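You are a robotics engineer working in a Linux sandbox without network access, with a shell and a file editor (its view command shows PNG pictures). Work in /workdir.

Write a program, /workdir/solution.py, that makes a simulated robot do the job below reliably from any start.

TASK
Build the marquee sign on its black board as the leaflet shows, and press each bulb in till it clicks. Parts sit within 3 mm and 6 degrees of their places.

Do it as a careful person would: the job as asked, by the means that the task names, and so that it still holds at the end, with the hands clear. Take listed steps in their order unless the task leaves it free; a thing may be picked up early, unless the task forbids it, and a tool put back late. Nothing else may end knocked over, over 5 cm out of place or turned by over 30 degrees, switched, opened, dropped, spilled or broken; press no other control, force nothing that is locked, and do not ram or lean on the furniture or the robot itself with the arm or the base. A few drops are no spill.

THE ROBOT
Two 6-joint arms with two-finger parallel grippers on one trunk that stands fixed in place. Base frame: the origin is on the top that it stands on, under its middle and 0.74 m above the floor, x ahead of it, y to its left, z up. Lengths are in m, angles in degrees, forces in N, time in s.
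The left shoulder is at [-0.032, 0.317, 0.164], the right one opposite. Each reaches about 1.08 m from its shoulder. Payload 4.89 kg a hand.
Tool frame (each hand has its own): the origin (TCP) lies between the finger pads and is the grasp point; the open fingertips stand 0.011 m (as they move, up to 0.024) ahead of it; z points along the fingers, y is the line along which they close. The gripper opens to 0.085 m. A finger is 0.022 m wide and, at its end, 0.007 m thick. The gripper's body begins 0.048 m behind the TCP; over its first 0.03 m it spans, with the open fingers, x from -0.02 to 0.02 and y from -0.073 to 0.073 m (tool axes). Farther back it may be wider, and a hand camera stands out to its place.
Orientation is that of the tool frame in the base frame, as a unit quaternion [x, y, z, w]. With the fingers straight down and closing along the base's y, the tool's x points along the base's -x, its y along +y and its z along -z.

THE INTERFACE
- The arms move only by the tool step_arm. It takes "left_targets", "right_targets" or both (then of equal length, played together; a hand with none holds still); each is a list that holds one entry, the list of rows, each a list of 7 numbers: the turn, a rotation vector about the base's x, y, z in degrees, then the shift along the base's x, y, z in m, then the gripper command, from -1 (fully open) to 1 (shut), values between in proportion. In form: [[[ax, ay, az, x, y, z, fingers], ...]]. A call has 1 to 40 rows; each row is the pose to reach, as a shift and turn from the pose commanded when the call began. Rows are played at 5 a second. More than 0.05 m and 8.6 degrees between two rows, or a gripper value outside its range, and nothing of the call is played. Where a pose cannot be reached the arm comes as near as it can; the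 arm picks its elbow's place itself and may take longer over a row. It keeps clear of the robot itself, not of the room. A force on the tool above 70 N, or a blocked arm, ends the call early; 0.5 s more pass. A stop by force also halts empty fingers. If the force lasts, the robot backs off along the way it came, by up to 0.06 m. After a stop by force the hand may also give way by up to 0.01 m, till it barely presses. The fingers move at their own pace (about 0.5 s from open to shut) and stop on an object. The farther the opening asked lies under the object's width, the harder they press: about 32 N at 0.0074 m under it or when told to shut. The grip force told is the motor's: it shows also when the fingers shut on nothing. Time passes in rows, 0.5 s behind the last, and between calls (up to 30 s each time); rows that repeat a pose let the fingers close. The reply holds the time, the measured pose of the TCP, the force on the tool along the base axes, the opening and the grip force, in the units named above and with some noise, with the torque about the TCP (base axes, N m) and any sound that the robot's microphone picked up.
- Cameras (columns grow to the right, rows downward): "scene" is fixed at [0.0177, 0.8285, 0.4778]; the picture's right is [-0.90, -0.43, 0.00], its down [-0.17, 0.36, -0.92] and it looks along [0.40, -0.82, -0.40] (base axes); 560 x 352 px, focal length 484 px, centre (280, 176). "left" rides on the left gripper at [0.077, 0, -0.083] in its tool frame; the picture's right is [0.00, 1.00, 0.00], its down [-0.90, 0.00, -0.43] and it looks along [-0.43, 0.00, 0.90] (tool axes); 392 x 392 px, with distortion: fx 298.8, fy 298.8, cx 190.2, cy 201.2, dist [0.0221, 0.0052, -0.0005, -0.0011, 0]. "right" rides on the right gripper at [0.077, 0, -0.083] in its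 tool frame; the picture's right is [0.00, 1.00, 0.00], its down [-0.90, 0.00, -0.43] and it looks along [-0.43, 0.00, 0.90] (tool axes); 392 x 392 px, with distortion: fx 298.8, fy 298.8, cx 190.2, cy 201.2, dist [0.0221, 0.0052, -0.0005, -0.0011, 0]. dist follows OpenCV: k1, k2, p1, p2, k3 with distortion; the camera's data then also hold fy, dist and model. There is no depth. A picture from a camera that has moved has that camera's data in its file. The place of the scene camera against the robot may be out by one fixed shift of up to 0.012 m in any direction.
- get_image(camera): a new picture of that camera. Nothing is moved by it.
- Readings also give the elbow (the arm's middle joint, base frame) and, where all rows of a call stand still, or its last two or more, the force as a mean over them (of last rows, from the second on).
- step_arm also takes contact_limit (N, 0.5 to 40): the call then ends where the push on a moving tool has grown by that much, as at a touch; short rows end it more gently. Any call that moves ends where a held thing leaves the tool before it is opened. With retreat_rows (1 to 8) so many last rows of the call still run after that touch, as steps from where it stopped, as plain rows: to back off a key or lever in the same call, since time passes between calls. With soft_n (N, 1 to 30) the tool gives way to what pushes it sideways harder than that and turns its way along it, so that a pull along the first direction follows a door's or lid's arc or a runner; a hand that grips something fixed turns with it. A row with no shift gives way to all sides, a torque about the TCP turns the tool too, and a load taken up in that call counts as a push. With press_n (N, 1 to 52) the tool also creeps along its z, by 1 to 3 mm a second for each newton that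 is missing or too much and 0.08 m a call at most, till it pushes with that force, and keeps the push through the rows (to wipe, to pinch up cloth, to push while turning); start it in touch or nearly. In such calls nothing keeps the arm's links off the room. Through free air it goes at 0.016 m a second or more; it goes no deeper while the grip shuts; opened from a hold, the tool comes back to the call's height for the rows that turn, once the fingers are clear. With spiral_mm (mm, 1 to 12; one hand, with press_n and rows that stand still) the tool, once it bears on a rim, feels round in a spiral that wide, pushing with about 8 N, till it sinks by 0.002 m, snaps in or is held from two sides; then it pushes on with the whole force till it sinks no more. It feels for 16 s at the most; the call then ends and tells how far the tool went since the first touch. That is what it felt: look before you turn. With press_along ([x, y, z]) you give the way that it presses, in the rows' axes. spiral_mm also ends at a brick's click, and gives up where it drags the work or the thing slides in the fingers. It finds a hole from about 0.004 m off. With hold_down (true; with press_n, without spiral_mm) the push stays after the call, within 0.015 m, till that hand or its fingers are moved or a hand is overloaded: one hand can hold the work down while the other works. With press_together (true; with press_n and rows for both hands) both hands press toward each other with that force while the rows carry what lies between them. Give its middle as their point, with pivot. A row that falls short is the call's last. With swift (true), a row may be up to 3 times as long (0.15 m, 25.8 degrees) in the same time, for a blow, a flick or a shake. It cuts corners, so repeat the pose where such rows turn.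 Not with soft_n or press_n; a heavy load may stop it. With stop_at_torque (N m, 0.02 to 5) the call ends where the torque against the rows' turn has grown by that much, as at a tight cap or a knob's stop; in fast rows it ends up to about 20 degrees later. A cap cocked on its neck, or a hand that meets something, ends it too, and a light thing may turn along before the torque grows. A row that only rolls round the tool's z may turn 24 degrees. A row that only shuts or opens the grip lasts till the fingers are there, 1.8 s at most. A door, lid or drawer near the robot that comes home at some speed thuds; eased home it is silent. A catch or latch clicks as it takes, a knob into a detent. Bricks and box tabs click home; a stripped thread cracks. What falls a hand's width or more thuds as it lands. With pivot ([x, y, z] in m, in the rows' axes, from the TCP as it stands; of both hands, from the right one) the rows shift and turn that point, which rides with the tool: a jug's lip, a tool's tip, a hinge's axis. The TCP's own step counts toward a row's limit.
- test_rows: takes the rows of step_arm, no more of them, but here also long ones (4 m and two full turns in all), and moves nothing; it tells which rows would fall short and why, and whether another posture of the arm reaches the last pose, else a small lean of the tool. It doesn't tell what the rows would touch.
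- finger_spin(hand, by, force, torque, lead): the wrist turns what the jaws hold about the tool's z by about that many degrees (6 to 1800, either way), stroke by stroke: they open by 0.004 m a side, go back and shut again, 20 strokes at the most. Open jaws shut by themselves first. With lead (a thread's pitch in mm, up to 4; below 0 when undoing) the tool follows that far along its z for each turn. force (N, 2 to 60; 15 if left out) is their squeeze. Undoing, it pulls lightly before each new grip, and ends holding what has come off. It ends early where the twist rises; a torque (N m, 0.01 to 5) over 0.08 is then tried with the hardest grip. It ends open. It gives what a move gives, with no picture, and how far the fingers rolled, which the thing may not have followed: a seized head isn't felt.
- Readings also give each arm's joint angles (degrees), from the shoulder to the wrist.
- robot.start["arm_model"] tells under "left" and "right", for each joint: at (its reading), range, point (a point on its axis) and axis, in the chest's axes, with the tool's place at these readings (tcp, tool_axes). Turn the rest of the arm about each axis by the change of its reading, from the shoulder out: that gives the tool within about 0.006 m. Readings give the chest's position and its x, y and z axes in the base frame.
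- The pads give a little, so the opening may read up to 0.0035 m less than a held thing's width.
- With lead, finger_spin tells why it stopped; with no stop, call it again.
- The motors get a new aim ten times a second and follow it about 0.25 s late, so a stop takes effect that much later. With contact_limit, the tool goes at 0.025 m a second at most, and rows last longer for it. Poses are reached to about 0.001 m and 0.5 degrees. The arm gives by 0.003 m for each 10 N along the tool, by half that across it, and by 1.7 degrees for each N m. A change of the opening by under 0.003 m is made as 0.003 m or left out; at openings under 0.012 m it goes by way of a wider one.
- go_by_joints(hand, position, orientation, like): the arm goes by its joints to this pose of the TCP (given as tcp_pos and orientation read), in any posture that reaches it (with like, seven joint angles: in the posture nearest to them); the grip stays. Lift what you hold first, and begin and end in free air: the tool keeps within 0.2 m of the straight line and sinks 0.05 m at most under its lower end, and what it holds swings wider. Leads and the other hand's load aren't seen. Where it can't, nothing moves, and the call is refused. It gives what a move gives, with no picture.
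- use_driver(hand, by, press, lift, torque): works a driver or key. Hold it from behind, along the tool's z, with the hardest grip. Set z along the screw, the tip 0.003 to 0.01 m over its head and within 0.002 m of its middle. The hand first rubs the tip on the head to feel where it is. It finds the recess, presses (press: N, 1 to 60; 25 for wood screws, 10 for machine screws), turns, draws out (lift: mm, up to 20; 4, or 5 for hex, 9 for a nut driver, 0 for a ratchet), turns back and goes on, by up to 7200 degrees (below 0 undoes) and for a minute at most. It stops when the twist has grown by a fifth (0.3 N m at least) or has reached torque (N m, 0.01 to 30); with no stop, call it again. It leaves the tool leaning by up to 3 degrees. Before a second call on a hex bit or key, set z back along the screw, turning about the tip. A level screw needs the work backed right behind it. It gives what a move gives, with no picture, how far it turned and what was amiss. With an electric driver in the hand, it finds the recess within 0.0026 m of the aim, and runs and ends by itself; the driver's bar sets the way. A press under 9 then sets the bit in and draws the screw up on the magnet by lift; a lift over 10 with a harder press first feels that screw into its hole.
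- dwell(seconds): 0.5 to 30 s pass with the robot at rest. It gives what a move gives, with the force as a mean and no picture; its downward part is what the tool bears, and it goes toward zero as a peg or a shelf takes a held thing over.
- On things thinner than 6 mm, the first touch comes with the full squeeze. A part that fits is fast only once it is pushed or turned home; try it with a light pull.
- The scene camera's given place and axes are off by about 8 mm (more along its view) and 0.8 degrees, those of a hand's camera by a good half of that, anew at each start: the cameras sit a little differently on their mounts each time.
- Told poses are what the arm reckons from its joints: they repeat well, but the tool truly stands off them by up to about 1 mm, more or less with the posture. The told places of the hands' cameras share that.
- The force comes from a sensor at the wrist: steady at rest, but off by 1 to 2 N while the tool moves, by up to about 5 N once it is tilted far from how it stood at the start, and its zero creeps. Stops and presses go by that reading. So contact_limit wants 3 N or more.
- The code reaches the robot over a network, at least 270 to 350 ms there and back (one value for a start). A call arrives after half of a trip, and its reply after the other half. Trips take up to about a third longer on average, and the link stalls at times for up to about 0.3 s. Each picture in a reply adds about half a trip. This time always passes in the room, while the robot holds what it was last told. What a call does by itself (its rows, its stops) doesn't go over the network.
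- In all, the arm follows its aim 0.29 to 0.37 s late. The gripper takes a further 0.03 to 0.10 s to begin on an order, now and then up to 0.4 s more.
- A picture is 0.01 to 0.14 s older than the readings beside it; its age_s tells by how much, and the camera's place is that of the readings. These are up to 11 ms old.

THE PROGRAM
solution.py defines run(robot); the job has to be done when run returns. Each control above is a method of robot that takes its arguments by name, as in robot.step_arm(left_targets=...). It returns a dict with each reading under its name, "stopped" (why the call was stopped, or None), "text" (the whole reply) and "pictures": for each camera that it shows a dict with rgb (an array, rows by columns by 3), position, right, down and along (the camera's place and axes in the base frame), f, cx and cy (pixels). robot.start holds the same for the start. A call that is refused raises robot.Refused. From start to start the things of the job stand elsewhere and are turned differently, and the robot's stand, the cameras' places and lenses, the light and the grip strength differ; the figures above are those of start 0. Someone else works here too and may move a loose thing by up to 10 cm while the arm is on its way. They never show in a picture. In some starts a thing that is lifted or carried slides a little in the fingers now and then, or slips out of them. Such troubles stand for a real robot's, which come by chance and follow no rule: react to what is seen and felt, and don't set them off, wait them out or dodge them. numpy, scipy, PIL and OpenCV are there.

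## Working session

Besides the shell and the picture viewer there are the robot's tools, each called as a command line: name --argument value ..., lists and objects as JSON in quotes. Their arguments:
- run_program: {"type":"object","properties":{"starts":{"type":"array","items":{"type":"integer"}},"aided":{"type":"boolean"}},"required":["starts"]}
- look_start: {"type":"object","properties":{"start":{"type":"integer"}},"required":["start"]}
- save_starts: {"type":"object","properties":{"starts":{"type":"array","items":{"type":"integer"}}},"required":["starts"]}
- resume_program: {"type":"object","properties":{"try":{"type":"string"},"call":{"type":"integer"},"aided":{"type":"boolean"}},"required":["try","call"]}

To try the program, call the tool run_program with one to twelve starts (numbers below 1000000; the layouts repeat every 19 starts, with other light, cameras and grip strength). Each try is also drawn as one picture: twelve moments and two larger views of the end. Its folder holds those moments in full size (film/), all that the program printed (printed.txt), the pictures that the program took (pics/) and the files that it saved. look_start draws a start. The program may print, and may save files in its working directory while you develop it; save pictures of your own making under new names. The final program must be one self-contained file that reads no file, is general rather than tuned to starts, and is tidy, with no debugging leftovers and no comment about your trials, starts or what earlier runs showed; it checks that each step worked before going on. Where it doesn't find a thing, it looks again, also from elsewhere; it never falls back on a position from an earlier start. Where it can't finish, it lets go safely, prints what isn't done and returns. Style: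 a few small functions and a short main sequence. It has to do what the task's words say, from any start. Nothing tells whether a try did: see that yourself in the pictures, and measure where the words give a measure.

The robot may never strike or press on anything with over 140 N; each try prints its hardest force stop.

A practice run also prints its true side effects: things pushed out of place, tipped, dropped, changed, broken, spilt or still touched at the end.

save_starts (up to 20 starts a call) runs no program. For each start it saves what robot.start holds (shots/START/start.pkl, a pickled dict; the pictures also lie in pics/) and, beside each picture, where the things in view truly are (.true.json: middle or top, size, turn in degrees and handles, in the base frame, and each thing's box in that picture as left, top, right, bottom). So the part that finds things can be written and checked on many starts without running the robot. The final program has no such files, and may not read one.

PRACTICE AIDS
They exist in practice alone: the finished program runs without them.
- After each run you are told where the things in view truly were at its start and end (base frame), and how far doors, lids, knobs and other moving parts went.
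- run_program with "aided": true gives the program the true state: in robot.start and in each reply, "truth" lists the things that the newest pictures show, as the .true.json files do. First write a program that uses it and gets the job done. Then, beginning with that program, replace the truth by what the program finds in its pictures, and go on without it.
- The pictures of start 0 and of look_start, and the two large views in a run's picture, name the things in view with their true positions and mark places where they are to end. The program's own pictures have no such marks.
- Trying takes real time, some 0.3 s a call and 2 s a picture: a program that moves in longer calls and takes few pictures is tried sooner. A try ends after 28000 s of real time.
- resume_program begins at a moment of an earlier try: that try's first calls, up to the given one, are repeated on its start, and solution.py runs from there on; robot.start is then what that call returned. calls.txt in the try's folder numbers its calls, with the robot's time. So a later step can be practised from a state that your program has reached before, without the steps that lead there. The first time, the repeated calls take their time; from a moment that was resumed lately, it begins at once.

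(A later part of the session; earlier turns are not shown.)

```bash
cd /workdir && cat parts/a_geom.py parts/b_vision.py
```

```text
"""Build the marquee sign: the three letters onto the board's posts, then a bulb into each post.

Lengths are in metres, poses are 4 x 4 matrices in the base frame.
"""
import contextlib
import copy
import itertools
from collections import namedtuple

import cv2
import numpy as np
from scipy.optimize import least_squares
from scipy.spatial.transform import Rotation


class Retry(Exception):
    """A step did not work; what it needs has to be looked at again."""


class GiveUp(Exception):
    """The job cannot be finished."""


# ---------------------------------------------------------------- poses

def frame(x=0.0, y=0.0, z=0.0, yaw=0.0, pitch=0.0):
    """The pose at x, y, z, turned about z and then about its own y (degrees)."""
    pose = np.eye(4)
    pose[:3, :3] = Rotation.from_euler("ZY", [yaw, pitch], degrees=True).as_matrix()
    pose[:3, 3] = x, y, z
    return pose


def offset(step):
    """The pose made of a shift and a rotation vector (radians)."""
    pose = frame(*step[:3])
    pose[:3, :3] = Rotation.from_rotvec(step[3:]).as_matrix()
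    return pose


def put(pose, points):
    """Points of a pose's (or of several poses') own frame in the outer frame."""
    return points @ np.swapaxes(pose[..., :3, :3], -1, -2) + pose[..., None, :3, 3]


def put_balls(poses, balls):
    """The same for balls, which are rows of x, y, z and radius."""
    points = put(poses, balls[:, :3])
    return np.concatenate([points, np.broadcast_to(balls[:, 3:], points.shape[:-1] + (1,))], -1)


def raised(pose, height):
    return frame(z=height) @ pose


def flattened(pose, height):
    """The level pose at that height which is nearest to a pose."""
    return frame(*pose[:2, 3], height, bearing(pose[:2, 0]))


def bearing(vector):
    return np.degrees(np.arctan2(vector[1], vector[0]))


def between(start, goal):
    """The shift and the rotation vector (degrees) from one pose to another, in base axes."""
    turn = Rotation.from_matrix(goal[:3, :3] @ start[:3, :3].T)
    return goal[:3, 3] - start[:3, 3], turn.as_rotvec(degrees=True)


def close_to(one, other, metres, degrees):
    shift, turn = between(one, other)
    return norm(shift) < metres and norm(turn) < degrees


def line(start, goal, metres=0.04, degrees=7.0):
    """Poses in small steps on the straight way to the goal."""
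    shift, turn = between(start, goal)
    count = 1 + int(max(norm(shift) / metres, norm(turn) / degrees))
    poses = np.array([offset([0, 0, 0, *np.radians(turn) * (k + 1) / count]) @ start for k in range(count)])
    poses[:, :3, 3] = start[:3, 3] + np.outer(np.arange(1, count + 1) / count, shift)
    return poses


def norm(vectors):
    return np.linalg.norm(vectors, axis=-1)


def unit(vectors):
    return vectors / (norm(vectors)[..., None] + 1e-12)


inverse = np.linalg.inv
UP = np.array([0.0, 0.0, 1.0])
DOWN = frame(pitch=180)


# ---------------------------------------------------------------- the parts

# Weights of red, green and blue that bring a colour out, and the share of the brightness it then has.
COLOURS = {
    "orange": ((1.0, -1.25, 0.0), 0.3),
    "purple": ((0.0, -1.0, 1.0), 0.45),
    "green": ((-0.556, 1.0, -0.444), 0.35),
    "wood": ((1.0, 0.0, -1.0), 0.25),
    "brass": ((0.0, 0.69, -1.0), 0.2),
    "white": ((0.33, 0.33, 0.33), None),
    "black": ((-0.33, -0.33, -0.33), None),
    "any": ((0.0, 0.0, 0.0), None),
}


class Shape:
    """A flat patch of one colour, made of rounded boxes (x, y, half length, half width, radius)."""

    def __init__(self, colour, solids, cuts=(), spacing=0.004):
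        self.colour, self.solids, self.cuts = colour, solids, cuts
        self.half = np.max([(abs(x) + hx, abs(y) + hy) for x, y, hx, hy, _ in solids], axis=0)
        self.edges = self.trace(spacing)

    def distance(self, points):
        """How far points lie outside the patch; negative inside."""
        def box(x, y, half_x, half_y, radius):
            out = np.abs(points[..., :2] - (x, y)) - (half_x - radius, half_y - radius)
            return norm(np.maximum(out, 0)) + np.minimum(out.max(-1), 0) - radius
        return np.max([np.min([box(*b) for b in self.solids], axis=0), *(-box(*b) for b in self.cuts)], axis=0)

    def trace(self, spacing, pixel=0.00025):
        """The outline as short segments that have the patch on their left."""
        xs, ys = (np.arange(-half - 0.001, half + 0.001, pixel) for half in self.half)
        inside = self.distance(np.dstack(np.meshgrid(xs, ys))) < pixel / 2
        edges = []
        for loop in cv2.findContours(inside.astype(np.uint8), cv2.RETR_LIST, cv2.CHAIN_APPROX_NONE)[0]:
            loop = np.c_[xs[loop[::-1, 0, 0]], ys[loop[::-1, 0, 1]], np.zeros(len(loop))]
            picks = np.linspace(0, len(loop), max(16, int(len(loop) * pixel / spacing)), endpoint=False)
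            edges.append(loop[(picks.astype(int)[:, None] + (-3, 3)) % len(loop)])
        return np.concatenate(edges)


def disc(x, y, radius):
    return x, y, radius, radius, radius


BOARD = 0.017           # thickness of the board
PLATE = 0.018           # thickness of the letters and of the bulbs' rack
POST = 0.020            # height of the posts over the board
GLOBE = 0.0128          # radius of a bulb's globe
COLLAR = 0.018          # from the globe's middle to the collar's underside
STEM = 0.030            # from the globe's middle to the stem's tip
LYING = 82              # tilt of a bulb that lies on its side
LOW = 0.012             # and the height of its globe's middle

# The letters in the leaflet's order, with their places along the board, their holes and outlines.
PLACES = {"orange": -0.11, "purple": 0.0, "green": 0.11}
B_HOLES = [(-0.0335, 0.047), (-0.0335, -0.047), (0.0335, 0.027), (0.0335, -0.027)]
O_HOLES = [(-0.0335, 0.0), (0.0, 0.0485), (0.0, -0.0485), (0.0335, 0.0)]
HOLES = {"orange": B_HOLES, "purple": O_HOLES, "green": O_HOLES}
B_OUTLINE = ([(-0.01375, 0, 0.03375, 0.0625, 0)] + [(0, y, 0.0475, 0.0375, 0.033) for y in (-0.025, 0.025)],
             [(0, y, 0.020, 0.0135, 0.0105) for y in (-0.0253, 0.0253)] + [disc(*h, 0.0087) for h in B_HOLES])
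O_OUTLINE = ([(0, 0, 0.0475, 0.0625, 0.044)],
             [(0, 0, 0.020, 0.0345, 0.019)] + [disc(*h, 0.0087) for h in O_HOLES])
POSTS = np.array([(PLACES[name] + x, y, POST) for name in PLACES for x, y in HOLES[name]])
RACK_HOLES = np.array([(x, y, 0.0) for x in (-0.087, -0.029, 0.029, 0.087) for y in (-0.058, 0.0, 0.058)])


class Part:
    """A flat part. Its frame lies in the middle of its top; it is searched for at the given height."""
    turns = range(0, 180, 3)      # at which it is searched for
    twists = (0,)                 # about its x, in radians, from which a doubtful fit is begun again

    def __init__(self, name, height, patches, details):
        self.name, self.height, self.patches, self.details = name, height, patches, details
        self.play = np.array([0.01, 0.01, 5e-4, 1e-3, 1e-3, 0.1])
        self.pose = None

    def edges(self, eye):
        return [(shape.edges, shape.colour) for shape in self.details]

    def covers(self, point):
        return self.patches[0].distance(put(inverse(self.pose), point[None]))[0] < 0

    def blocks(self):
        """The part as an obstacle: (pose of the top, half length, half width, radius) of each solid."""
        return [(self.pose @ frame(x, y), hx, hy, 0.0) for x, y, hx, hy, _ in self.patches[0].solids]


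class Letter(Part):
    turns = range(0, 360, 4)
    slip = np.array([0.004, 0.004, 0.003, 0.08, 0.08, 0.08])      # its play in the fingers
    balls = np.array([(x, y, -PLATE / 2, 0.015) for x in np.linspace(-0.038, 0.038, 5)
                      for y in np.linspace(-0.053, 0.053, 6)])

    def __init__(self, colour):
        self.round = HOLES[colour] is O_HOLES
        shape = Shape(colour, *(O_OUTLINE if self.round else B_OUTLINE))
        super().__init__(colour + " letter", 0.03, [shape], [shape])
        self.play = np.array([0.01, 0.01, 0.01, 0.2, 0.2, 0.1])
        self.homes = np.array([frame(PLACES[colour], 0, PLATE, yaw) for yaw in (0, 180)[:1 + self.round]])


class Board(Part):
    """The black board, known by the white line round it and by those posts that have no bulb yet."""

    def __init__(self):
        border = Shape("white", [(0, 0, 0.171, 0.081, 0)], [(0, 0, 0.169, 0.079, 0)], spacing=0.008)
        super().__init__("board", BOARD, [Shape("black", [(0, 0, 0.175, 0.085, 0.005)])], [border])
        self.rim = Shape("white", [disc(0, 0, 0.007)], [disc(0, 0, 0.0042)]).edges
        self.rim[norm(self.rim) < 0.005] -= 0.0006 * UP       # the bore's mouth is bevelled
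        self.filled = set()       # the posts to which a bulb has been brought

    def edges(self, eye):
        return super().edges(eye) + [(self.rim + POSTS[post], "white")
                                     for post in range(len(POSTS)) if post not in self.filled]

    def seat(self, post):
        """The pose of a bulb that is home in a post."""
        return self.pose @ frame(*POSTS[post] + COLLAR * UP)


class Rack(Part):
    """The wooden plate in and round which the bulbs stand and lie."""

    def __init__(self):
        slab = Shape("wood", [(0, 0, 0.12, 0.09, 0.006)])
        super().__init__("rack", PLATE, [slab], [slab])

    def edges(self, eye):
        """Its outline: at the foot of the sides that face the eye, else at their top."""
        edges = self.details[0].edges
        facing = np.cross(eye - edges[:, 0], edges[:, 1] - edges[:, 0])[:, 2] > 0
        return [(edges - PLATE * UP * facing[:, None, None], "wood")]


class Leaflet(Part):
    """The leaflet on its stand, which faces the robot, known by the coloured letters in its two last pictures."""
    turns = range(-45, 46, 3)

    def __init__(self):
        pictures = {"orange": ((0.034, 0.036), (0.027, -0.097)), "purple": ((0.031, 0.0), (0.027, -0.1365)),
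                    "green": ((0.027, -0.035), (0.027, -0.176))}
        patches = [Shape(colour, [(x, y, 0.013, 0.017, 0.008) for x, y in at]) for colour, at in pictures.items()]
        super().__init__("leaflet", 0.041, patches, [])

    def blocks(self):
        """The sloping sheet, and the wall behind its stand."""
        sheet = self.pose @ frame(z=-self.height, pitch=-55) @ frame(x=0.16)
        return [(sheet, 0.165, 0.21, 0.006), (frame(self.pose[0, 3] + 0.19, pitch=-90), 9.0, 9.0, 0.0)]


class Bulb:
    """A bulb. Its frame lies in the globe's middle, with z away from the stem."""
    name = "bulb"
    twists = (0, -0.17, 0.17, -0.34, 0.34)
    slip = np.array([0.0015, 0.002, 0.0015, 0.1, 0.01, 1e-4])
    balls = np.array([(0, 0, 0, GLOBE), (0, 0, -0.016, 0.0098), (0, 0, -0.023, 0.004), (0, 0, -0.027, 0.004)])
    outline = Shape("any", [disc(0, 0, GLOBE), (-0.014, 0, 0.004, 0.0094, 0), (-0.022, 0, 0.008, 0.0037, 0.0036)],
                    spacing=0.0005).edges[:, 0]       # of a lying one from above, with the stem toward -x

    def __init__(self, pose):
        self.upright = pose[2, 2] > 0.8       # then its stem is mostly hidden
        self.pose = pose if self.upright else frame(*pose[:3, 3], bearing(pose[:2, 2]), LYING)
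        # A lying bulb's own x points down: it shifts along y and z and turns about x.
        self.play = np.array([0.004, 0.004, 3e-4, 0.01, 0.01, 1e-4] if self.upright
                             else [2e-4, 0.006, 0.006, 0.3, 0.01, 1e-4])

    def edges(self, eye):
        """The outlines of globe, collar and stem that show from the eye's place."""
        sight = unit(eye)
        side = unit(np.cross(UP, sight + (1e-6, 0, 0)))
        front = np.cross(side, UP)

        def arc(centre, radius, second, first_angle, last_angle, count):
            angles = np.radians(np.linspace(first_angle, last_angle, count)[:, None, None] + [[-0.5], [0.5]]
                                * np.sign([last_angle - first_angle]))
            return centre + radius * (np.cos(angles) * side + np.sin(angles) * second)

        def flanks(radius, top, bottom):
            heights = np.linspace(top, bottom, 5)[:, None, None] + [[-1e-4], [1e-4]]
            right = heights * UP + radius * side
            return np.concatenate([right, (right - 2 * radius * side)[:, ::-1]])

        def unhidden(edges):
            point, way = edges[:, 0], unit(eye - edges[:, 0])
            ahead = np.maximum(-(point * way).sum(1, keepdims=True), 0)
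            return edges[norm(point + ahead * way) > GLOBE - 3e-4]

        shrink = GLOBE / norm(eye)
        limb = arc(sight * GLOBE * shrink, GLOBE * np.sqrt(1 - shrink ** 2), np.cross(sight, side), 0, 351, 40)
        collar = np.concatenate([arc(-COLLAR * UP, 0.0094, front * np.sign(eye[2] + COLLAR), 155, 25, 12),
                                 arc(-0.0106 * UP, 0.0073, front, 35, 145, 8), flanks(0.0094, -0.0143, -0.0175)])
        in_hand = norm(eye) < 0.125       # then the letters, which are tinted much like brass, lie behind it
        edges = [(limb[limb[:, 0, 2] > -0.009], "any"), (unhidden(collar), "any" if in_hand else "brass")]
        if abs(sight[2]) < 0.5 and not self.upright:
            edges.append((flanks(0.0037, -0.0225, -0.0265), "any"))
        return edges

    def overlaps(self, other):
        return norm(self.pose[:2, 3] - other.pose[:2, 3]) < 0.019

    def blocks(self):
        return [(frame(*ball[:3]), 0.0, 0.0, ball[3]) for ball in put_balls(self.pose, self.balls)]


# ---------------------------------------------------------------- seeing

class View:
    """One picture of a hand's camera, with the fingers masked out."""

    def __init__(self, picture, arm):
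        self.arm, self.told = arm, np.eye(4)
        self.told[:3] = np.array([picture[key] for key in ("right", "down", "along", "position")]).T
        self.focal = np.array([picture["f"], picture.get("fy", picture["f"])])
        self.centre = np.array([picture["cx"], picture["cy"]])
        self.distortion = np.array(picture.get("dist", np.zeros(5)))
        rgb = cv2.GaussianBlur(picture["rgb"].astype(np.float32), (0, 0), 0.6)
        if arm.cast is None:
            arm.cast = colour_cast(rgb)
        self.rgb = rgb / arm.cast
        self.light = np.percentile(self.rgb.mean(2), 80)
        self.clear = np.ones(rgb.shape[:2], np.float32)
        for finger in self.project(put(arm.pose, finger_rings(arm.gap))).round().astype(np.int32):
            for rings in zip(finger, finger[1:]):
                cv2.fillConvexPoly(self.clear, cv2.convexHull(np.concatenate(rings)), 0)
        self.clear = cv2.erode(self.clear, np.ones((7, 7)), borderType=cv2.BORDER_CONSTANT, borderValue=0)

    @property
    def pose(self):
        return self.told @ self.arm.mount

    def project(self, points, pose=None):
        """The pixels of points; far outside the picture for those behind or beside the camera."""
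        pose = self.pose if pose is None else pose
        local = (points - pose[:3, 3]) @ pose[:3, :3]
        x, y = np.moveaxis(np.clip(local[..., :2] / np.maximum(local[..., 2:], 1e-6), -2, 2), -1, 0)
        k1, k2, p1, p2, k3 = self.distortion
        r2 = x * x + y * y
        gain = 1 + r2 * (k1 + r2 * (k2 + r2 * k3))
        return self.centre + self.focal * np.stack([x * gain + 2 * p1 * x * y + p2 * (r2 + 2 * x * x),
                                                    y * gain + p1 * (r2 + 2 * y * y) + 2 * p2 * x * y], -1)

    def on_level(self, pixel, height):
        """The point at that height which shows at the pixel."""
        matrix = np.array([[self.focal[0], 0, self.centre[0]], [0, self.focal[1], self.centre[1]], [0, 0, 1]])
        ray = self.pose[:3, :3] @ [*cv2.undistortPoints(np.array([[pixel]]), matrix, self.distortion)[0, 0], 1]
        return self.pose[:3, 3] + ray * (height - self.pose[2, 3]) / ray[2]

    def without(self, balls):
        """This view with what lies in or behind the balls masked out."""
        view = copy.copy(self)
        view.clear = self.clear.copy()
        depths = (balls[:, :3] - self.pose[:3, 3]) @ self.pose[:3, 2]
        for (u, v), radius, depth in zip(self.project(balls[:, :3]), balls[:, 3], depths):
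            if depth > 2 * radius:
                cv2.circle(view.clear, (int(u), int(v)), int(3 + 1.15 * self.focal[0] * radius / depth), 0, -1)
        return view

    def shows(self, points):
        return sample(self.clear, self.project(points)) > 0.99

    def tint(self, colour):
        """For each pixel, from -1 to 1, whether it has that colour."""
        brightness = self.rgb.mean(2)
        if colour == "black":
            return np.clip((0.52 - brightness / self.light) / 0.12, -1, 1)
        weights, share = COLOURS[colour]
        return np.clip((self.rgb @ np.float32(weights) / (brightness + 0.05 * self.light) - share) / 0.1, -1, 1)


def sample(image, pixels):
    flat = pixels.reshape(-1, pixels.shape[-2], 2).astype(np.float32)
    return cv2.remap(image, flat, None, cv2.INTER_LINEAR).reshape(pixels.shape[:-1] + image.shape[2:])


def colour_cast(rgb):
    """The camera's tint of what is grey."""
    pixels = rgb[rgb.mean(2) > np.median(rgb)]
    shares = pixels / pixels.mean(1, keepdims=True)
    greyness = np.ptp(shares, axis=1)
    return np.median(shares[greyness < max(0.25, np.percentile(greyness, 30))], axis=0)


def match_edges(view, thing, pose, reach):
    """Search across each edge of a thing for the edge in the picture, up to reach pixels away.

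    Gives the edges' middles (in the thing's frame), their normals and the pixels found, and how plain each is.
    """
    outlines = thing.edges((inverse(pose) @ view.pose)[:3, 3])
    edges = np.concatenate([edges for edges, _ in outlines])
    weights = np.concatenate([np.tile(COLOURS[colour][0], (len(edges), 1)) for edges, colour in outlines])
    ends = view.project(put(pose, edges))
    middles, normals = ends.mean(1), unit(ends[:, 1] - ends[:, 0])[:, ::-1] * (-1, 1)
    steps = np.arange(-reach - 1, reach + 1.1, 0.5)
    profiles = sample(view.rgb, middles[:, None] + steps[:, None] * normals[:, None])
    drops, steps = profiles[:, :-2] - profiles[:, 2:], steps[1:-1]
    slopes = np.where(weights.any(1)[:, None], np.einsum("nsc,nc->ns", drops, weights), norm(drops) / 1.7)
    peaks = (slopes[:, 1:-1] >= slopes[:, :-2]) & (slopes[:, 1:-1] > slopes[:, 2:])
    best = 1 + np.argmax(peaks * slopes[:, 1:-1] * np.exp(-0.5 * (steps[1:-1] / reach) ** 2), axis=1)
    before, top, after = (slopes[np.arange(len(best)), best + k] for k in (-1, 0, 1))
    found = steps[best] + 0.25 * np.clip((after - before) / np.maximum(2 * top - before - after, 1e-6), -1, 1)
    contrast = peaks.any(1) * top / (profiles.mean((1, 2)) + 0.25 * view.light)
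    shown = sample(view.clear, middles) > 0.99
    plain = np.clip((contrast - 0.015) / 0.03, 0, 1)
    return edges.mean(1)[shown], normals[shown], (middles + found[:, None] * normals)[shown], plain[shown]


Match = namedtuple("Match", "pose share count")


def fit(thing, start, views, play=None, reaches=(8, 5, 3, 2, 2)):
    """Move a thing from a rough pose until its edges lie on those in the views.

    The play is how far off the rough pose may be along and about the thing's own axes.
    Gives the pose and, for the last view, the share of the edges in it that fit and their number.
    """
    play, state = thing.play if play is None else play, np.zeros(6)
    for reach in reaches:
        matches = [match_edges(view, thing, start @ offset(state * play), reach) for view in views]
        plain = np.concatenate([match[3] for match in matches])

        def misses(trial):
            pose = start @ offset(trial * play)
            return np.concatenate([((view.project(put(pose, points)) - pixels) * normals).sum(1)
                                   for view, (points, normals, pixels, _) in zip(views, matches)])

        slopes = np.array([misses(state + 0.01 * axis) - misses(state) for axis in np.eye(6)]).T / 0.01
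        for _ in range(4):
            miss = misses(state)
            weighted = slopes.T * plain / (1 + (miss / (0.25 * reach)) ** 2) / (0.4 * reach) ** 2
            state = state - np.linalg.solve(weighted @ slopes + np.eye(6), weighted @ miss + state)
    count = len(matches[-1][3])
    fitting = (plain * (np.abs(misses(state)) < 0.9))[len(plain) - count:]
    return Match(start @ offset(state * play), fitting.sum() / max(count, 1), count)


def refit(thing, start, views, play, reaches):
    """The same for a thing that is seldom further off than the play, but then much further."""
    near = fit(thing, start, views, play, reaches)
    far = max((fit(thing, start @ offset([0, 0, 0, twist, 0, 0]), views, 10 * play, reaches)
               for twist in thing.twists), key=lambda match: match.share * match.count)
    return far if far.share * far.count > (near.share + 0.06) * near.count else near


def locate(part, views, pixel=0.003, band=0.015):
    """Where a part's patches best match the views as seen from above: the score and the pose."""
    xs, ys = np.arange(-0.1, 0.85, pixel), np.arange(-0.75, 0.75, pixel)
    table = np.dstack([*np.meshgrid(xs, ys), np.full((len(ys), len(xs)), part.height)])
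    pixels = [view.project(table) for view in views]
    seen = [sample(view.clear, at) for view, at in zip(views, pixels)]
    maps = [sum(sample(view.tint(shape.colour), at) * clear for view, at, clear in zip(views, pixels, seen))
            / np.maximum(sum(seen), 1) for shape in part.patches]
    size = int((max(norm(shape.half) for shape in part.patches) + band) / pixel)
    square = np.dstack(np.meshgrid(*[np.arange(-size, size + 1) * pixel] * 2))
    distances = [shape.distance(square) for shape in part.patches]
    inner = [(-band < d) & (d < 0) for d in distances]
    outer = [(0 < d) & (d < band) for d in distances]
    stencils = [np.float32(i / i.sum() - o / o.sum()) / (2 * len(maps)) for i, o in zip(inner, outer)]
    peaks = []
    for yaw in part.turns:
        turn = cv2.getRotationMatrix2D((size, size), -yaw, 1)
        score = sum(cv2.filter2D(np.float32(tint), -1, cv2.warpAffine(stencil, turn, stencil.shape),
                                 borderType=cv2.BORDER_CONSTANT) for tint, stencil in zip(maps, stencils))
        _, top, _, (column, row) = cv2.minMaxLoc(score)
        peaks.append((top, frame(xs[column], ys[row], part.height, yaw)))
    return max(peaks, key=lambda peak: peak[0])


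def recognise(part, views, play=None):
    """A part's pose from views that may show it anywhere, or None. Of two like turns, the last known counts."""
    score, rough = locate(part, views)
    if score < 0.28 or not part.details:
        return rough if score >= 0.28 else None
    view = max(views, key=lambda view: view.shows(put(rough, part.patches[0].edges[:, 0])).sum())
    matches = [fit(part, rough @ frame(yaw=yaw), [view], play, (24, 16, 12, 8, 5, 3, 2)[first:])
               for yaw in (0, 180) for first in (0, 1, 3)]
    last = np.zeros(3) if part.pose is None else part.pose[:3, 0]
    best = max(matches, key=lambda match: match.share + 0.04 * match.pose[:3, 0] @ last)
    return best.pose if best.share * best.count > 0.55 * sum(len(edges) for edges, _ in part.edges(UP)) else None


def standing_bulbs(view, rack):
    """The bulbs that stand in the rack's holes."""
    wood, bulbs = view.tint("wood"), []
    for x, y, _ in RACK_HOLES:
        bulb = Bulb(rack @ frame(x, y, COLLAR))
        spots = put(bulb.pose, 0.008 * np.array([(1, 0, 0), (-1, 0, 0), (0, 1, 0), (0, -1, 0), (0, 0, 0)]))
        if view.shows(spots).all() and sample(wood, view.project(spots)).mean() < -0.2:
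            pose, share, _ = fit(bulb, bulb.pose, [view], reaches=(4, 2, 2))
            if share > 0.5:
                bulbs.append(Bulb(pose))
    return bulbs


def collar_spots(view):
    """The pixels at the middles of brass patches."""
    red, green, _ = np.moveaxis(view.rgb, -1, 0)
    brass = (view.tint("brass") > 0) & (green > 0.6 * red) & (green < 0.97 * red) & (view.clear > 0)
    _, _, stats, middles = cv2.connectedComponentsWithStats(brass.astype(np.uint8))
    return middles[1:][stats[1:, cv2.CC_STAT_AREA] >= 8]


def loose_bulb(view, pixel, level):
    """The bulb on that level that best fits a collar at the pixel: its share of fitting edges and the bulb."""
    def weight(match):
        return match.share * min(match.count / 50, 1)

    collar, foot = view.on_level(pixel, level + LOW - 0.002), view.on_level(pixel, level + 0.016)
    bulbs = [Bulb(frame(*collar, yaw, LYING) @ frame(z=0.015)) for yaw in range(0, 360, 30)]
    bulbs.append(Bulb(frame(*foot[:2] + 0.006 * unit((foot - view.pose[:3, 3])[:2]), level + STEM)))
    match = max((fit(bulb, bulb.pose, [view], reaches=(7, 4, 2)) for bulb in bulbs), key=weight)
    for _ in range(2 if match.share > 0.35 else 0):
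        bulb = Bulb(match.pose)
        match = max((fit(bulb, bulb.pose @ offset([0, 0, 0, twist, 0, 0]), [view], reaches=(3, 2, 2))
                     for twist in bulb.twists[:1 if bulb.upright else None]), key=weight)
    return weight(match), Bulb(match.pose)
```

```bash
cd /workdir && cat parts/c_arm.py parts/d_bench.py parts/z_dev.py
```

```text
# ---------------------------------------------------------------- the arms

UPPER_ARM, FOREARM, SIDESTEP, WRIST, HAND = 0.425, 0.392, 0.134, 0.1, 0.242
CAMERA = frame(0.077, 0, -0.083, pitch=-25.5)       # in the tool frame, looking along its z
WIDE = 0.085
WAITING_PANS = (-25, -70, 0, 15, -115, -166)        # the arm waits at the first at which it is out of the way
NOTHING = np.zeros((0, 4))


def fingertip(gap):
    """How far the fingertips stand ahead of the TCP."""
    return 0.024 - 0.057 + np.sqrt(0.057 ** 2 - (gap / 2 - 0.006) ** 2)


def finger_rings(gap):
    """Points round both fingers in the tool frame, ring by ring from the tips back to the knuckles."""
    rings = ((0, 0.011, 0.007), (0.006, 0.011, 0.007), (0.008, 0.011, 0.013), (0.016, 0.011, 0.013),
             (0.024, 0.011, 0.013), (0.032, 0.012, 0.015), (0.042, 0.014, 0.03), (0.06, 0.02, 0.069 - gap / 2))
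    return np.array([[[(x, side * (gap / 2 + y), fingertip(gap) - back)
                       for x in np.linspace(-half, half, 5) for y in (0, thickness)]
                      for back, half, thickness in rings] for side in (-1, 1)])


def hand_balls(gap):
    """Balls (x, y, z, radius) in the tool frame that cover fingers, gripper body and camera."""
    fingers = finger_rings(gap).reshape(-1, 3)
    body = [(0, y, -0.068, 0.026) for y in np.linspace(-0.052, 0.052, 5)] + [
        (0, 0, -0.115, 0.046), (-0.038, 0, -0.1, 0.03), (0.05, 0, -0.113, 0.018), (0.081, 0, -0.099, 0.032)]
    return np.vstack([np.c_[fingers, np.zeros(len(fingers))], body])


def room_between(balls, others):
    """The least gap between two sets of balls."""
    balls, others = balls[..., :, None, :], others[..., None, :, :]
    return (norm(balls[..., :3] - others[..., :3]) - balls[..., 3] - others[..., 3]).min((-1, -2))


def room_over(balls, blocks):
    """The least gap between balls and blocks that reach down from their tops."""
    room = np.full(balls.shape[:-2], 1.0)
    for pose, half_x, half_y, radius in blocks:
        local = (balls[..., :3] - pose[:3, 3]) @ pose[:3, :3]
        local[..., :2] = np.abs(local[..., :2]) - (half_x, half_y)
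        room = np.minimum(room, (norm(np.maximum(local, 0)) - radius - balls[..., 3]).min(-1))
    return room


class Arm:
    """One arm: its readings, its kinematics with the elbow up, and its moves."""

    def __init__(self, robot, side):
        self.robot, self.side = robot, side
        self.mirror = np.array([1, 1 if side == "right" else -1, 1])
        self.base = np.add(robot.start["arm_model"][side]["point"][0], robot.start["chest position"])
        self.mount, self.cast = np.eye(4), None       # what its camera's place and colours are off by
        self.opening = WIDE                           # the gap that is asked of the fingers
        self.thing, self.held = None, None            # what it holds, and that thing's pose in the tool frame
        self.clicked = False
        self.rests = list(self.posture(np.radians([(pan, -8, 100, 90, 0, 0) for pan in WAITING_PANS]))[0])
        self.read(robot.start)

    @property
    def load(self):
        return put_balls(self.held, self.thing.balls) if self.thing else NOTHING

    def above(self, pose):
        return self.pose[2, 3] - pose[2, 3]

    def read(self, reply):
        self.pose = frame(*reply[self.side + "_tcp_pos"])
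        self.pose[:3, :3] = Rotation.from_quat(reply[self.side + "_orientation"]).as_matrix()
        self.gap = reply[self.side + "_finger_gap"]
        self.clicked |= any(sound in str(reply.get("heard")) for sound in ("snap", "click"))
        self.joints = self.solve(self.pose[None], limits=False)[0]

    def solve(self, poses, limits=True):
        """Pan, lift, bend, wrist slope, lean and roll for tool poses; NaN where out of range."""
        x, z = poses[:, :3, 0] * self.mirror, poses[:, :3, 2] * self.mirror
        wrist = (poses[:, :3, 3] - self.base) * self.mirror - HAND * z
        with np.errstate(invalid="ignore"):
            pan = np.arctan2(wrist[:, 1], wrist[:, 0]) - np.arcsin(SIDESTEP / norm(wrist[:, :2]))
            pan = np.where(pan < -np.pi, pan + 2 * np.pi, pan)
            ahead = np.c_[np.cos(pan), np.sin(pan), 0 * pan]
            aside = np.cross(UP, ahead)
            link = unit(np.cross(z, aside))
            out, up = ((wrist - WRIST * link) * ahead).sum(1), wrist[:, 2] - WRIST * link[:, 2]
            bend = np.arccos((out ** 2 + up ** 2 - UPPER_ARM ** 2 - FOREARM ** 2) / (2 * UPPER_ARM * FOREARM))
        lift = np.arctan2(out, up) - np.arctan2(FOREARM * np.sin(bend), UPPER_ARM + FOREARM * np.cos(bend))
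        joints = np.c_[pan, lift, bend, np.arctan2((link * ahead).sum(1), link[:, 2]), np.arcsin((z * aside).sum(1)),
                       np.arctan2((z * np.cross(x, link)).sum(1), -(link * x).sum(1))]
        if limits:
            inside = (np.degrees(joints) > (-167, -90, 20, -20, -62, -169)) & (
                np.degrees(joints) < (167, 105, 160, 170, 62, 169))
            joints[~inside.all(1)] = np.nan
        return joints

    def posture(self, joints):
        """For joint values, the tool poses and balls that cover the arm's foot, its middle and its wrist."""
        pan, lift, bend, slope, lean, roll = joints.T[:, :, None]
        ahead = np.c_[np.cos(pan), np.sin(pan), 0 * pan]
        aside = np.cross(UP, ahead)
        elbow = UPPER_ARM * (np.sin(lift) * ahead + np.cos(lift) * UP)
        end = elbow + FOREARM * (np.sin(lift + bend) * ahead + np.cos(lift + bend) * UP)
        link = np.sin(slope) * ahead + np.cos(slope) * UP
        wrist = end + SIDESTEP * aside + WRIST * link
        z = np.cos(lean) * np.cross(aside, link) + np.sin(lean) * aside
        x = -np.cos(roll) * link - np.sin(roll) * np.cross(z, link)
        poses = np.tile(np.eye(4), (len(joints), 1, 1))
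        poses[:, :3] = np.stack([x * self.mirror, np.cross(z * self.mirror, x * self.mirror), z * self.mirror,
                                 (wrist + HAND * z) * self.mirror + self.base], -1)

        def tubes(*links):
            return np.concatenate([np.dstack([np.linspace(a, b, count, axis=1) * self.mirror + self.base,
                                              np.full((len(joints), count), radius)])
                                   for a, b, radius, count in links], axis=1)

        foot = tubes((0 * ahead - 0.13 * UP, 0 * ahead + 0.02 * UP, 0.064, 5), (0.04 * aside, 0.158 * aside, 0.062, 4),
                     (0.138 * aside, elbow + 0.138 * aside, 0.053, 12))
        middle = tubes((elbow + 0.147 * aside, elbow + 0.02 * aside, 0.06, 4), (elbow, end, 0.046, 11))
        hand = tubes((end - 0.013 * aside, end + SIDESTEP * aside, 0.043, 5), (wrist - 0.11 * link, wrist, 0.043, 4),
                     (wrist - 0.02 * z, wrist + 0.1 * z, 0.043, 4))
        return poses, foot, middle, hand

    def swing(self, start, goal):
        """Tool poses in small steps from one to another, with all joints turning evenly."""
        ends = self.solve(np.array([start, goal]), limits=False)
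        if not np.isfinite(ends).all():
            return np.array([start, goal])
        fine = self.posture(np.linspace(*ends, 400))[0]
        changes = np.diff(fine[:, :3], axis=0)
        steps = np.maximum(norm(changes[..., 3]) / 0.038, np.degrees(norm(norm(changes[..., :3])) / 2 ** 0.5) / 6.5)
        return np.array([start, *fine[1:][np.diff(np.cumsum(steps) // 1, prepend=0) > 0], goal])

    def balls(self, poses):
        """For tool poses, balls that cover the whole arm with its gripper and load."""
        _, *links = self.posture(self.solve(poses, limits=False))
        rough = np.vstack([hand_balls(WIDE)[-9:], [(0, y, -0.005, 0.035) for y in (-0.03, 0.03)], self.load])
        return np.concatenate([*links, put_balls(poses, rough)], axis=1)

    def room(self, poses, gap, blocks, load=NOTHING):
        """For tool poses, the gap that is left to the blocks and to the arm itself; -1 where out of reach."""
        joints = self.solve(poses)
        room, fine = np.full(len(poses), -1.0), ~np.isnan(joints[:, 0])
        _, foot, middle, wrist = self.posture(joints[fine])
        hand = put_balls(poses[fine], np.vstack([hand_balls(gap), load]))
        rough = np.concatenate([hand[:, :160:7], hand[:, 160:]], axis=1)
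        room[fine] = np.min([room_over(np.concatenate([hand, wrist, middle], 1), blocks),
                             room_between(wrist, foot) - 0.041,
                             room_between(rough, np.concatenate([foot, middle], 1)) - 0.025], axis=0)
        return room

    def follow(self, poses, opening=None, **options):
        """Go through tool poses, but no further once something stops the hand. Tells whether it did."""
        self.opening = self.opening if opening is None else opening
        fingers = float(np.clip(1 - 2 * self.opening / WIDE, -1, 1))
        for first in range(0, len(poses), 24):
            steps = [between(self.pose, pose) for pose in poses[first:first + 24]]
            rows = [[*map(float, turn), *map(float, shift), fingers] for shift, turn in steps]
            reply = self.robot.step_arm(**{self.side + "_targets": [rows + rows[-1:]]}, **options)
            self.read(reply)
            if reply["stopped"]:
                return True
        return False

    def go(self, goal):
        return self.follow(line(self.pose, goal))

    def touch(self, via, goal, force):
        """Go slowly to the goal by way of another pose. Tells whether something stopped the hand."""
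        way = [*line(self.pose, via, 0.004, 2.0), *line(via, goal, 0.0025)]
        return self.follow(way, contact_limit=force)

    def press(self, force, over=None, **options):
        """Press downward, where the hand is or over another pose."""
        aim = self.pose if over is None else raised(over, self.above(over))
        self.follow([aim] * 8, press_n=force, press_along=[0, 0, -1], **options)

    def set_fingers(self, opening):
        self.follow([self.pose] * 3, opening)

    def check_hold(self):
        if self.gap < 0.003:
            raise Retry(f"the {self.thing.name} has slipped out of the fingers")


# ---------------------------------------------------------------- the bench: what is where, and how to get there

# The table, and the foot and the leaning pole of the robot's mast.
FIXED = [(frame(), 9.0, 9.0, 0.0), (frame(-0.03, 0, 0.1), 0.08, 0.03, 0.02), (frame(-0.17, 0, 0.75, 0, -15), 0, 0, 0.03)]
# The heights at which a way across may begin and end, in the order in which they are tried.
HEIGHTS = [(z, z) for z in (0.0, 0.11, 0.15, 0.2, 0.26, 0.33, 0.4)] + [(0.11, 0.26), (0.26, 0.11), (0, 0.26), (0.26, 0)]
LOOKOUTS = [(0.38, 0.3), (0.4, 0.0), (0.38, -0.3), (0.22, 0.15), (0.22, -0.15), (0.55, 0.15), (0.55, -0.15),
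            (0.3, 0.5), (0.3, -0.5), (0.6, 0.45), (0.6, -0.45)]


class Bench:
    def __init__(self, robot):
        self.robot = robot
        self.arms = [Arm(robot, "left"), Arm(robot, "right")]
        self.active = self.arms[0]
        self.board, self.rack, self.leaflet = Board(), Rack(), Leaflet()
        self.letters = [Letter(colour) for colour in PLACES]
        self.bulbs = []           # those that are not in the sign yet
        self.mounted = []         # the letters on the board
        self.failed = []          # tool poses in which a grip has failed

    def other(self, arm):
        return self.arms[arm is self.arms[0]]

    def blocks(self, but=None):
        """Everything that is in the way; until the leaflet is found, all that is as low or as far as it."""
        if self.leaflet.pose is None:
            return FIXED + [(frame(z=0.28), 9.0, 9.0, 0.0), (frame(0.66, pitch=-90), 9.0, 9.0, 0.0)]
        blocks = FIXED + [(frame(*arm.base[:2]), 0.0, 0.0, 0.078) for arm in self.arms]
        for thing in (self.leaflet, self.board, self.rack, *self.letters, *self.bulbs):
            if thing.pose is not None and thing not in (but, self.arms[0].thing, self.arms[1].thing):
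                blocks += thing.blocks()
        bare = [post for post in range(len(POSTS)) if self.letters[post // 4] not in (but, *self.mounted)]
        blocks += [(self.board.pose @ frame(*POSTS[post]), 0.007, 0.007, 0.0) for post in bare]
        return blocks + [(self.board.seat(post), 0.0, 0.0, GLOBE) for post in self.board.filled]

    def route(self, arm, start, goal, waiting, below=0.0):
        """A free way up, across and down between two tool poses, or None.

        The other hand is at the waiting pose meanwhile. At the goal, the hand may go on to sink by below.
        """
        if start is goal:
            return []
        blocks, others = self.blocks(), self.other(arm).balls(waiting[None])[0]

        def apart(*poses):
            return room_between(arm.balls(np.array(poses)), others).min()

        if not apart(goal, raised(goal, -below), raised(goal, -below) @ frame(z=-0.04)) > 0.035:
            return None
        for first, last in HEIGHTS:
            across = arm.swing(raised(start, max(first - start[2, 3], 0)), raised(goal, max(last - goal[2, 3], 0)))
            rooms = arm.room(across, max(arm.opening, arm.gap), blocks, arm.load)
            escape = rooms[0] - 0.004 + 0.004 * np.arange(len(rooms)) if rooms[0] < 0.012 and first > 0.1 else 1
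            if (rooms >= np.minimum(escape, 0.012)).all() and rooms[-1] >= 0.012:
                way = np.concatenate([line(start, across[0]), across[1:], line(across[-1], goal)])
                if apart(*way) > min(0.025, apart(start) - 0.003):
                    return way
        return None

    def ways(self, arm, goal, below=0.05):
        """Three ways or None: for an arm to make room, for the other to make room, and on to the goal."""
        other = self.other(arm)
        for detour, rest in itertools.product((arm.pose, arm.rests[0]), (other.pose, *other.rests)):
            legs = ((arm, detour, goal, rest, below), (other, other.pose, rest, detour),
                    (arm, arm.pose, detour, other.pose))
            ways = list(itertools.takewhile(lambda way: way is not None, (self.route(*leg) for leg in legs)))
            if len(ways) == 3:
                return ways[::-1]
        return None

    def travel(self, arm, goal, opening=None, below=0.05):
        ways = self.ways(arm, goal, below)
        if ways is None:
            raise Retry("there is no free way")
        self.active = arm
        stopped = arm.follow(ways[0]) or self.other(arm).follow(ways[1]) or arm.follow(ways[2], opening)
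        if stopped or not close_to(arm.pose, goal, 0.005, 3):
            raise Retry("the hand did not get there")

    def effort(self, arm, tools):
        """How awkward tool poses are for an arm: by its joints' travel, its stretch and a change of arms."""
        stretch = np.abs(norm(tools[:, :2, 3] - arm.base[:2]) - 0.4)
        return np.abs(arm.solve(tools) - arm.joints).max(1) + 5 * stretch + 1.5 * (arm is not self.active)

    def look(self, arm):
        return View(self.robot.get_image(camera=arm.side)["pictures"][arm.side], arm)

    def look_at(self, point, distance, arms=None, lean=0, yaw=None):
        """Look at a point from above, with the empty hand that gets there most easily."""
        options, blocks = [], self.blocks()
        turns = [(y, p) for y in range(0, 360, 20) for p in (lean, lean + 12, lean - 12, lean + 25)]
        wishes = [abs(p - lean) / 8 + (0 if yaw is None else abs((y - yaw + 180) % 360 - 180) / 10) for y, p in turns]
        cameras = np.array([frame(*point, y, -p) @ DOWN @ frame(z=-distance) for y, p in turns])
        tools = cameras @ inverse(CAMERA)
        sights = put_balls(cameras, np.array([(0, 0, z, 0.02) for z in np.linspace(0.05, distance, 8)]))
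        for arm in arms or [arm for arm in self.arms if not arm.thing]:
            foot = arm.posture(arm.solve(tools))[1]
            free = (arm.room(tools, WIDE, blocks) > 0.015) & (room_between(sights, foot) > 0)
            costs = np.where(free, wishes + self.effort(arm, tools), np.inf)
            options += [(costs[best], arm, tools[best]) for best in np.argsort(costs)[:6] if free[best]]
        for _, arm, tool in sorted(options, key=lambda option: option[0]):
            with contextlib.suppress(Retry):
                self.travel(arm, tool, WIDE, below=distance / 3)
                other, foot = self.other(arm), arm.posture(arm.joints[None])[1][0]
                return self.look(arm).without(np.vstack([other.balls(other.pose[None])[0], foot]))
        raise Retry("there is no place to look from")

    def views_of(self, spots, distance, **options):
        """One after the other, views of those spots of the table that can be looked at."""
        for spot in spots:
            with contextlib.suppress(Retry):
                yield self.look_at(np.array([*spot, 0.02]), distance, **options)

    def lookouts(self, distance, near=None, lean=0):
        """Views of the whole table, beginning near a point."""
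        if near is None:
            return self.views_of(LOOKOUTS, distance, yaw=0)
        return self.views_of([near[:2], *sorted(LOOKOUTS, key=lambda spot: norm(spot - near[:2]))], distance, lean=lean)

    def find(self, part, views=()):
        """Find a part in the views given, else from more and more places. What may be it gets a look of its own."""
        more = self.lookouts(0.42, None if part.pose is None else part.pose[:3, 3])
        for views in itertools.chain([views] if views else [], ([view] for view in more)):
            pose = recognise(part, views)
            if pose is None:
                score, rough = locate(part, views)
                closer = self.views_of([rough[:2, 3]] if score > 0.15 else [], 0.36)
                pose = next((recognise(part, [view]) for view in closer), None)
            if pose is not None:
                return self.place(part, pose)
        raise GiveUp(f"the {part.name} is not to be found")

    def place(self, part, pose):
        """Note where a part is. The letters on the board go with it."""
        if part in (self.board, self.rack):
            pose = flattened(pose, part.height)
        for letter in self.mounted if part is self.board else ():
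            letter.pose = pose @ inverse(part.pose) @ letter.pose
        part.pose = pose

    def track(self, part, view):
        """Bring a part up to date with a view. Tells whether it is still there; if not, it is found anew."""
        match = fit(part, part.pose, [view])
        if match.count > 60 and match.share < 0.55:
            self.find(part)
            return False
        if match.count > 60:
            self.place(part, match.pose)
        return True

    def inspect(self, part, distance, arms=None):
        """A close view of a part, which is brought up to date with it."""
        for _ in range(3):
            view = self.look_at(part.pose[:3, 3], distance, arms)
            if self.track(part, view):
                return view
        raise Retry(f"the {part.name} does not show well enough")

    def level(self, point):
        """The height of what a bulb would lie on there."""
        return max([0.0] + [part.pose[2, 3] for part in (self.board, self.rack, *self.letters) if part.covers(point)])

    def spot_bulbs(self, view):
        """Bring the list of bulbs up to date with what a view shows."""
        seen = standing_bulbs(view, self.rack.pose)
        upright = [bulb.pose for bulb in seen] + [self.board.seat(post) for post in self.board.filled]
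        collars = view.project(np.array([pose[:3, 3] - 0.015 * UP for pose in upright] + [10 * UP]))
        for pixel in collar_spots(view):
            point = view.on_level(pixel, PLATE + 0.011)
            if norm(collars - pixel).min() / view.focal[0] * norm(point - view.pose[:3, 3]) > 0.016:
                share, bulb = loose_bulb(view, pixel, self.level(point))
                if share > 0.55 and not any(map(bulb.overlaps, seen)):
                    seen.append(bulb)
        for old in self.bulbs:
            _, share, count = fit(old, old.pose, [view], reaches=(3, 2))
            if not any(map(old.overlaps, seen)) and (count < 45 or share > 0.35):
                seen.append(old)
        self.bulbs = seen


def calibrate(bench, arm):
    """Find how a hand's camera really sits on its mount, from views of the board from several sides."""
    board, facing = bench.board, bearing(bench.board.pose[:3, 3] - arm.base)
    sightings = []
    for end, turn, lean, distance in ((0.05, 0, 0, 0.34), (0, 80, 20, 0.29), (-0.05, 0, 35, 0.29),
                                      (0, -80, 20, 0.29), (-0.05, -40, 5, 0.34)):
        view = bench.look_at((board.pose @ frame(end))[:3, 3], distance, [arm], lean, facing + turn)
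        pose = recognise(board, [view], play=np.array([0.01, 0.01, 0.01, 0.02, 0.02, 0.05]))
        if pose is not None:
            sightings = [s for s in sightings if close_to(pose, s[1], 0.035, 4)] + [(view, pose)]
        if len(sightings) == 4:
            break
    if len(sightings) < 3:
        raise Retry("the board did not show well enough")
    start = flattened(sightings[-1][1], BOARD)
    shown = [POSTS[view.shows(put(pose, POSTS))] for view, pose in sightings]

    def misses(x):
        mount, place = offset(x[:6]), start @ offset([*x[6:8], 0, 0, 0, x[8]])
        return np.concatenate([x[:6] / 0.02] + [
            (view.project(put(place, posts), view.told @ mount) - view.project(put(pose, posts))).ravel()
            for (view, pose), posts in zip(sightings, shown)])

    best = least_squares(misses, np.zeros(9), x_scale=0.01, loss="soft_l1", f_scale=0.5)
    if np.std(best.fun) > 1.0:
        raise Retry("the views of the board disagree")
    arm.mount, board.pose = offset(best.x[:6]), start @ offset([*best.x[6:8], 0, 0, 0, best.x[8]])


def survey(bench):
    """Find the leaflet and the board, set both cameras right, then find the letters, the rack and the bulbs."""
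    for arm in bench.arms:
        arm.go(raised(arm.pose, 0.37 - arm.pose[2, 3]))
    views = list(itertools.islice(bench.lookouts(0.46), 3))
    for part in (bench.board, bench.leaflet):
        bench.find(part, views)
    for arm in (bench.active, bench.other(bench.active)):
        attempt(bench, calibrate, arm, lambda bench: bench.find(bench.board))
    for part in (bench.leaflet, bench.rack, *bench.letters):
        bench.find(part, views)
    for view in views:
        bench.spot_bulbs(view)


def attempt(bench, step, subject, recovery):
    """Do a step; after a failure, recover and do it again."""
    for failures in range(8):
        try:
            if failures:
                recovery(bench)
            return step(bench, subject)
        except (Retry, bench.robot.Refused) as trouble:
            print(f"Trouble: {trouble}.")
    raise GiveUp("one step failed again and again")




# ---- development wrapper
import pickle, time, traceback, sys
np.set_printoptions(precision=4,suppress=True,linewidth=160)
_L=[]; _R=[None]
def _say(*a):
    _L.append(f'[{len(_R[0].log)}] '+' '.join(str(x) for x in a))
def _p(p): return f'{p[:3,3]} {Rotation.from_matrix(p[:3,:3]).as_euler("ZYX",degrees=True).round(1)}'
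class _Rec:
    def __init__(s, robot):
        s._r=robot; s.start=robot.start; s.Refused=robot.Refused; s.log=[]; s.fits=[]
    def __getattr__(s, name):
        def f(**kw):
            if len(s.log)>900: raise RuntimeError('dev cap')
            rep=getattr(s._r,name)(**kw); s.log.append((name,kw,rep))
            st=str(rep.get('stopped') or '')
            if rep.get('heard') or (st and 'as much as was asked' not in st): _say('   stop:',st[:110],'| heard',rep.get('heard'))
            if 'short by' in rep.get('text',''): _say('   SHORT',[l for l in rep['text'].split('\n') if 'short by' in l][0][-110:])
            return rep
        return f
def _wrap(name,desc):
    g=globals(); f=g[name]
    def w(*a,**k):
        _say(name,desc(*a,**k)); return f(*a,**k)
    g[name]=w
_wrap('take',lambda b,p,v:f'{p.thing.name} {p.arm.side} ease {p.ease:.4f} w {p.width:.4f} sp {p.spare} at {_p(p.thing.pose)} known {len(b.bulbs)}')
_wrap('set_bulb',lambda b,p:p); _wrap('lay_down',lambda b,a:a.side); _wrap('recover',lambda b:''); _wrap('let_go',lambda a:f'{_p(a.pose@a.held)} gap {a.gap}')
_wrap('push_on_globe',lambda b,p:p); _wrap('roll_out',lambda b,u:_p(u.pose))
_press=Arm.press
def _pr(s,force,over=None,**o):
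    z=s.pose[2,3]; _press(s,force,over,**o); g=sys._getframe(1).f_locals.get('goal')
    _say(f'   press {force} {o or ""} from {(z-g[2,3])*1000:.1f} to {s.above(g)*1000:.1f} lateral {((s.pose-g)[:2,3]*1000).round(1)} gap {s.gap} clicked {s.clicked}')
Arm.press=_pr
_survey=survey
def survey(b):
    _survey(b); _say('survey bulbs',len(b.bulbs),'upright',sum(u.upright for u in b.bulbs))
    pickle.dump(dict(parts=[p.pose for p in (b.board,b.rack,b.leaflet,*b.letters)],bulbs=[u.pose for u in b.bulbs]),open('survey.pkl','wb'))
_fit=fit
def fit(thing,start,views,play=None,reaches=(8,5,3,2,2)):
    m=_fit(thing,start,views,play,reaches); who=traceback.extract_stack(limit=2)[0].name
    return _note(who,thing,start,m)
_refit=refit
def refit(thing,start,views,play,reaches):
    return _note(traceback.extract_stack(limit=2)[0].name,thing,start,_refit(thing,start,views,play,reaches))
def _note(who,thing,start,m):
    if who in ('take','look_past','track','check_sign','seated'):
        s,t=between(start,m.pose); _say(f'   {who} {thing.name} share {m.share:.2f} n {m.count} moved {(s*1000).round(1)} {t.round(1)}')
        _R[0].fits.append((len(_R[0].log),who,thing.name,start,m.pose,m.share,m.count))
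    return m
_find=Bench.find
def _f(s,part,views=()):
    _find(s,part,views); _say('find',part.name,_p(part.pose))
Bench.find=_f
_cal=calibrate
def calibrate(b,a):
    _cal(b,a); _say('cal',a.side,_p(a.mount),'board',_p(b.board.pose)); _R[0].fits.append((len(_R[0].log),'cal',a.side,a.mount))
_DROPS={}
_N=[0]
_travel=Bench.travel
def _tr(s,arm,goal,opening=None,below=0.05):
    if arm.thing and sys._getframe(1).f_code.co_name=='bring':
        _N[0]+=1; f=_DROPS.get(_N[0])
        if f is not None:
            ways=s.ways(arm,goal,below); s.active=arm
            arm.follow(ways[0]); s.other(arm).follow(ways[1]); arm.follow(ways[2][:int(f*len(ways[2]))])
            _say('DROP',arm.thing.name,_p(arm.pose@arm.held)); arm.set_fingers(0.05); arm.set_fingers(0.0)
            raise Retry('test drop')
    return _travel(s,arm,goal,opening,below)
Bench.travel=_tr
_print=print
def print(*a):
    _say(*a); _print(f'[{len(_R[0].log)}]',*a)
_run=run
def run(robot):
    r=_R[0]=_Rec(robot); t=time.process_time()
    try: _run(r)
    except Exception: _L.append(traceback.format_exc()); _print(traceback.format_exc()[-500:])
    finally:
        pickle.dump((r.start,r.log),open('log.pkl','wb')); pickle.dump(r.fits,open('fits.pkl','wb')); open('trace.txt','w').write('\n'.join(_L)+'\n')
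        _print('cpu',round(time.process_time()-t),'calls',len(r.log),'pics',sum(l[0]=='get_image' for l in r.log))
```

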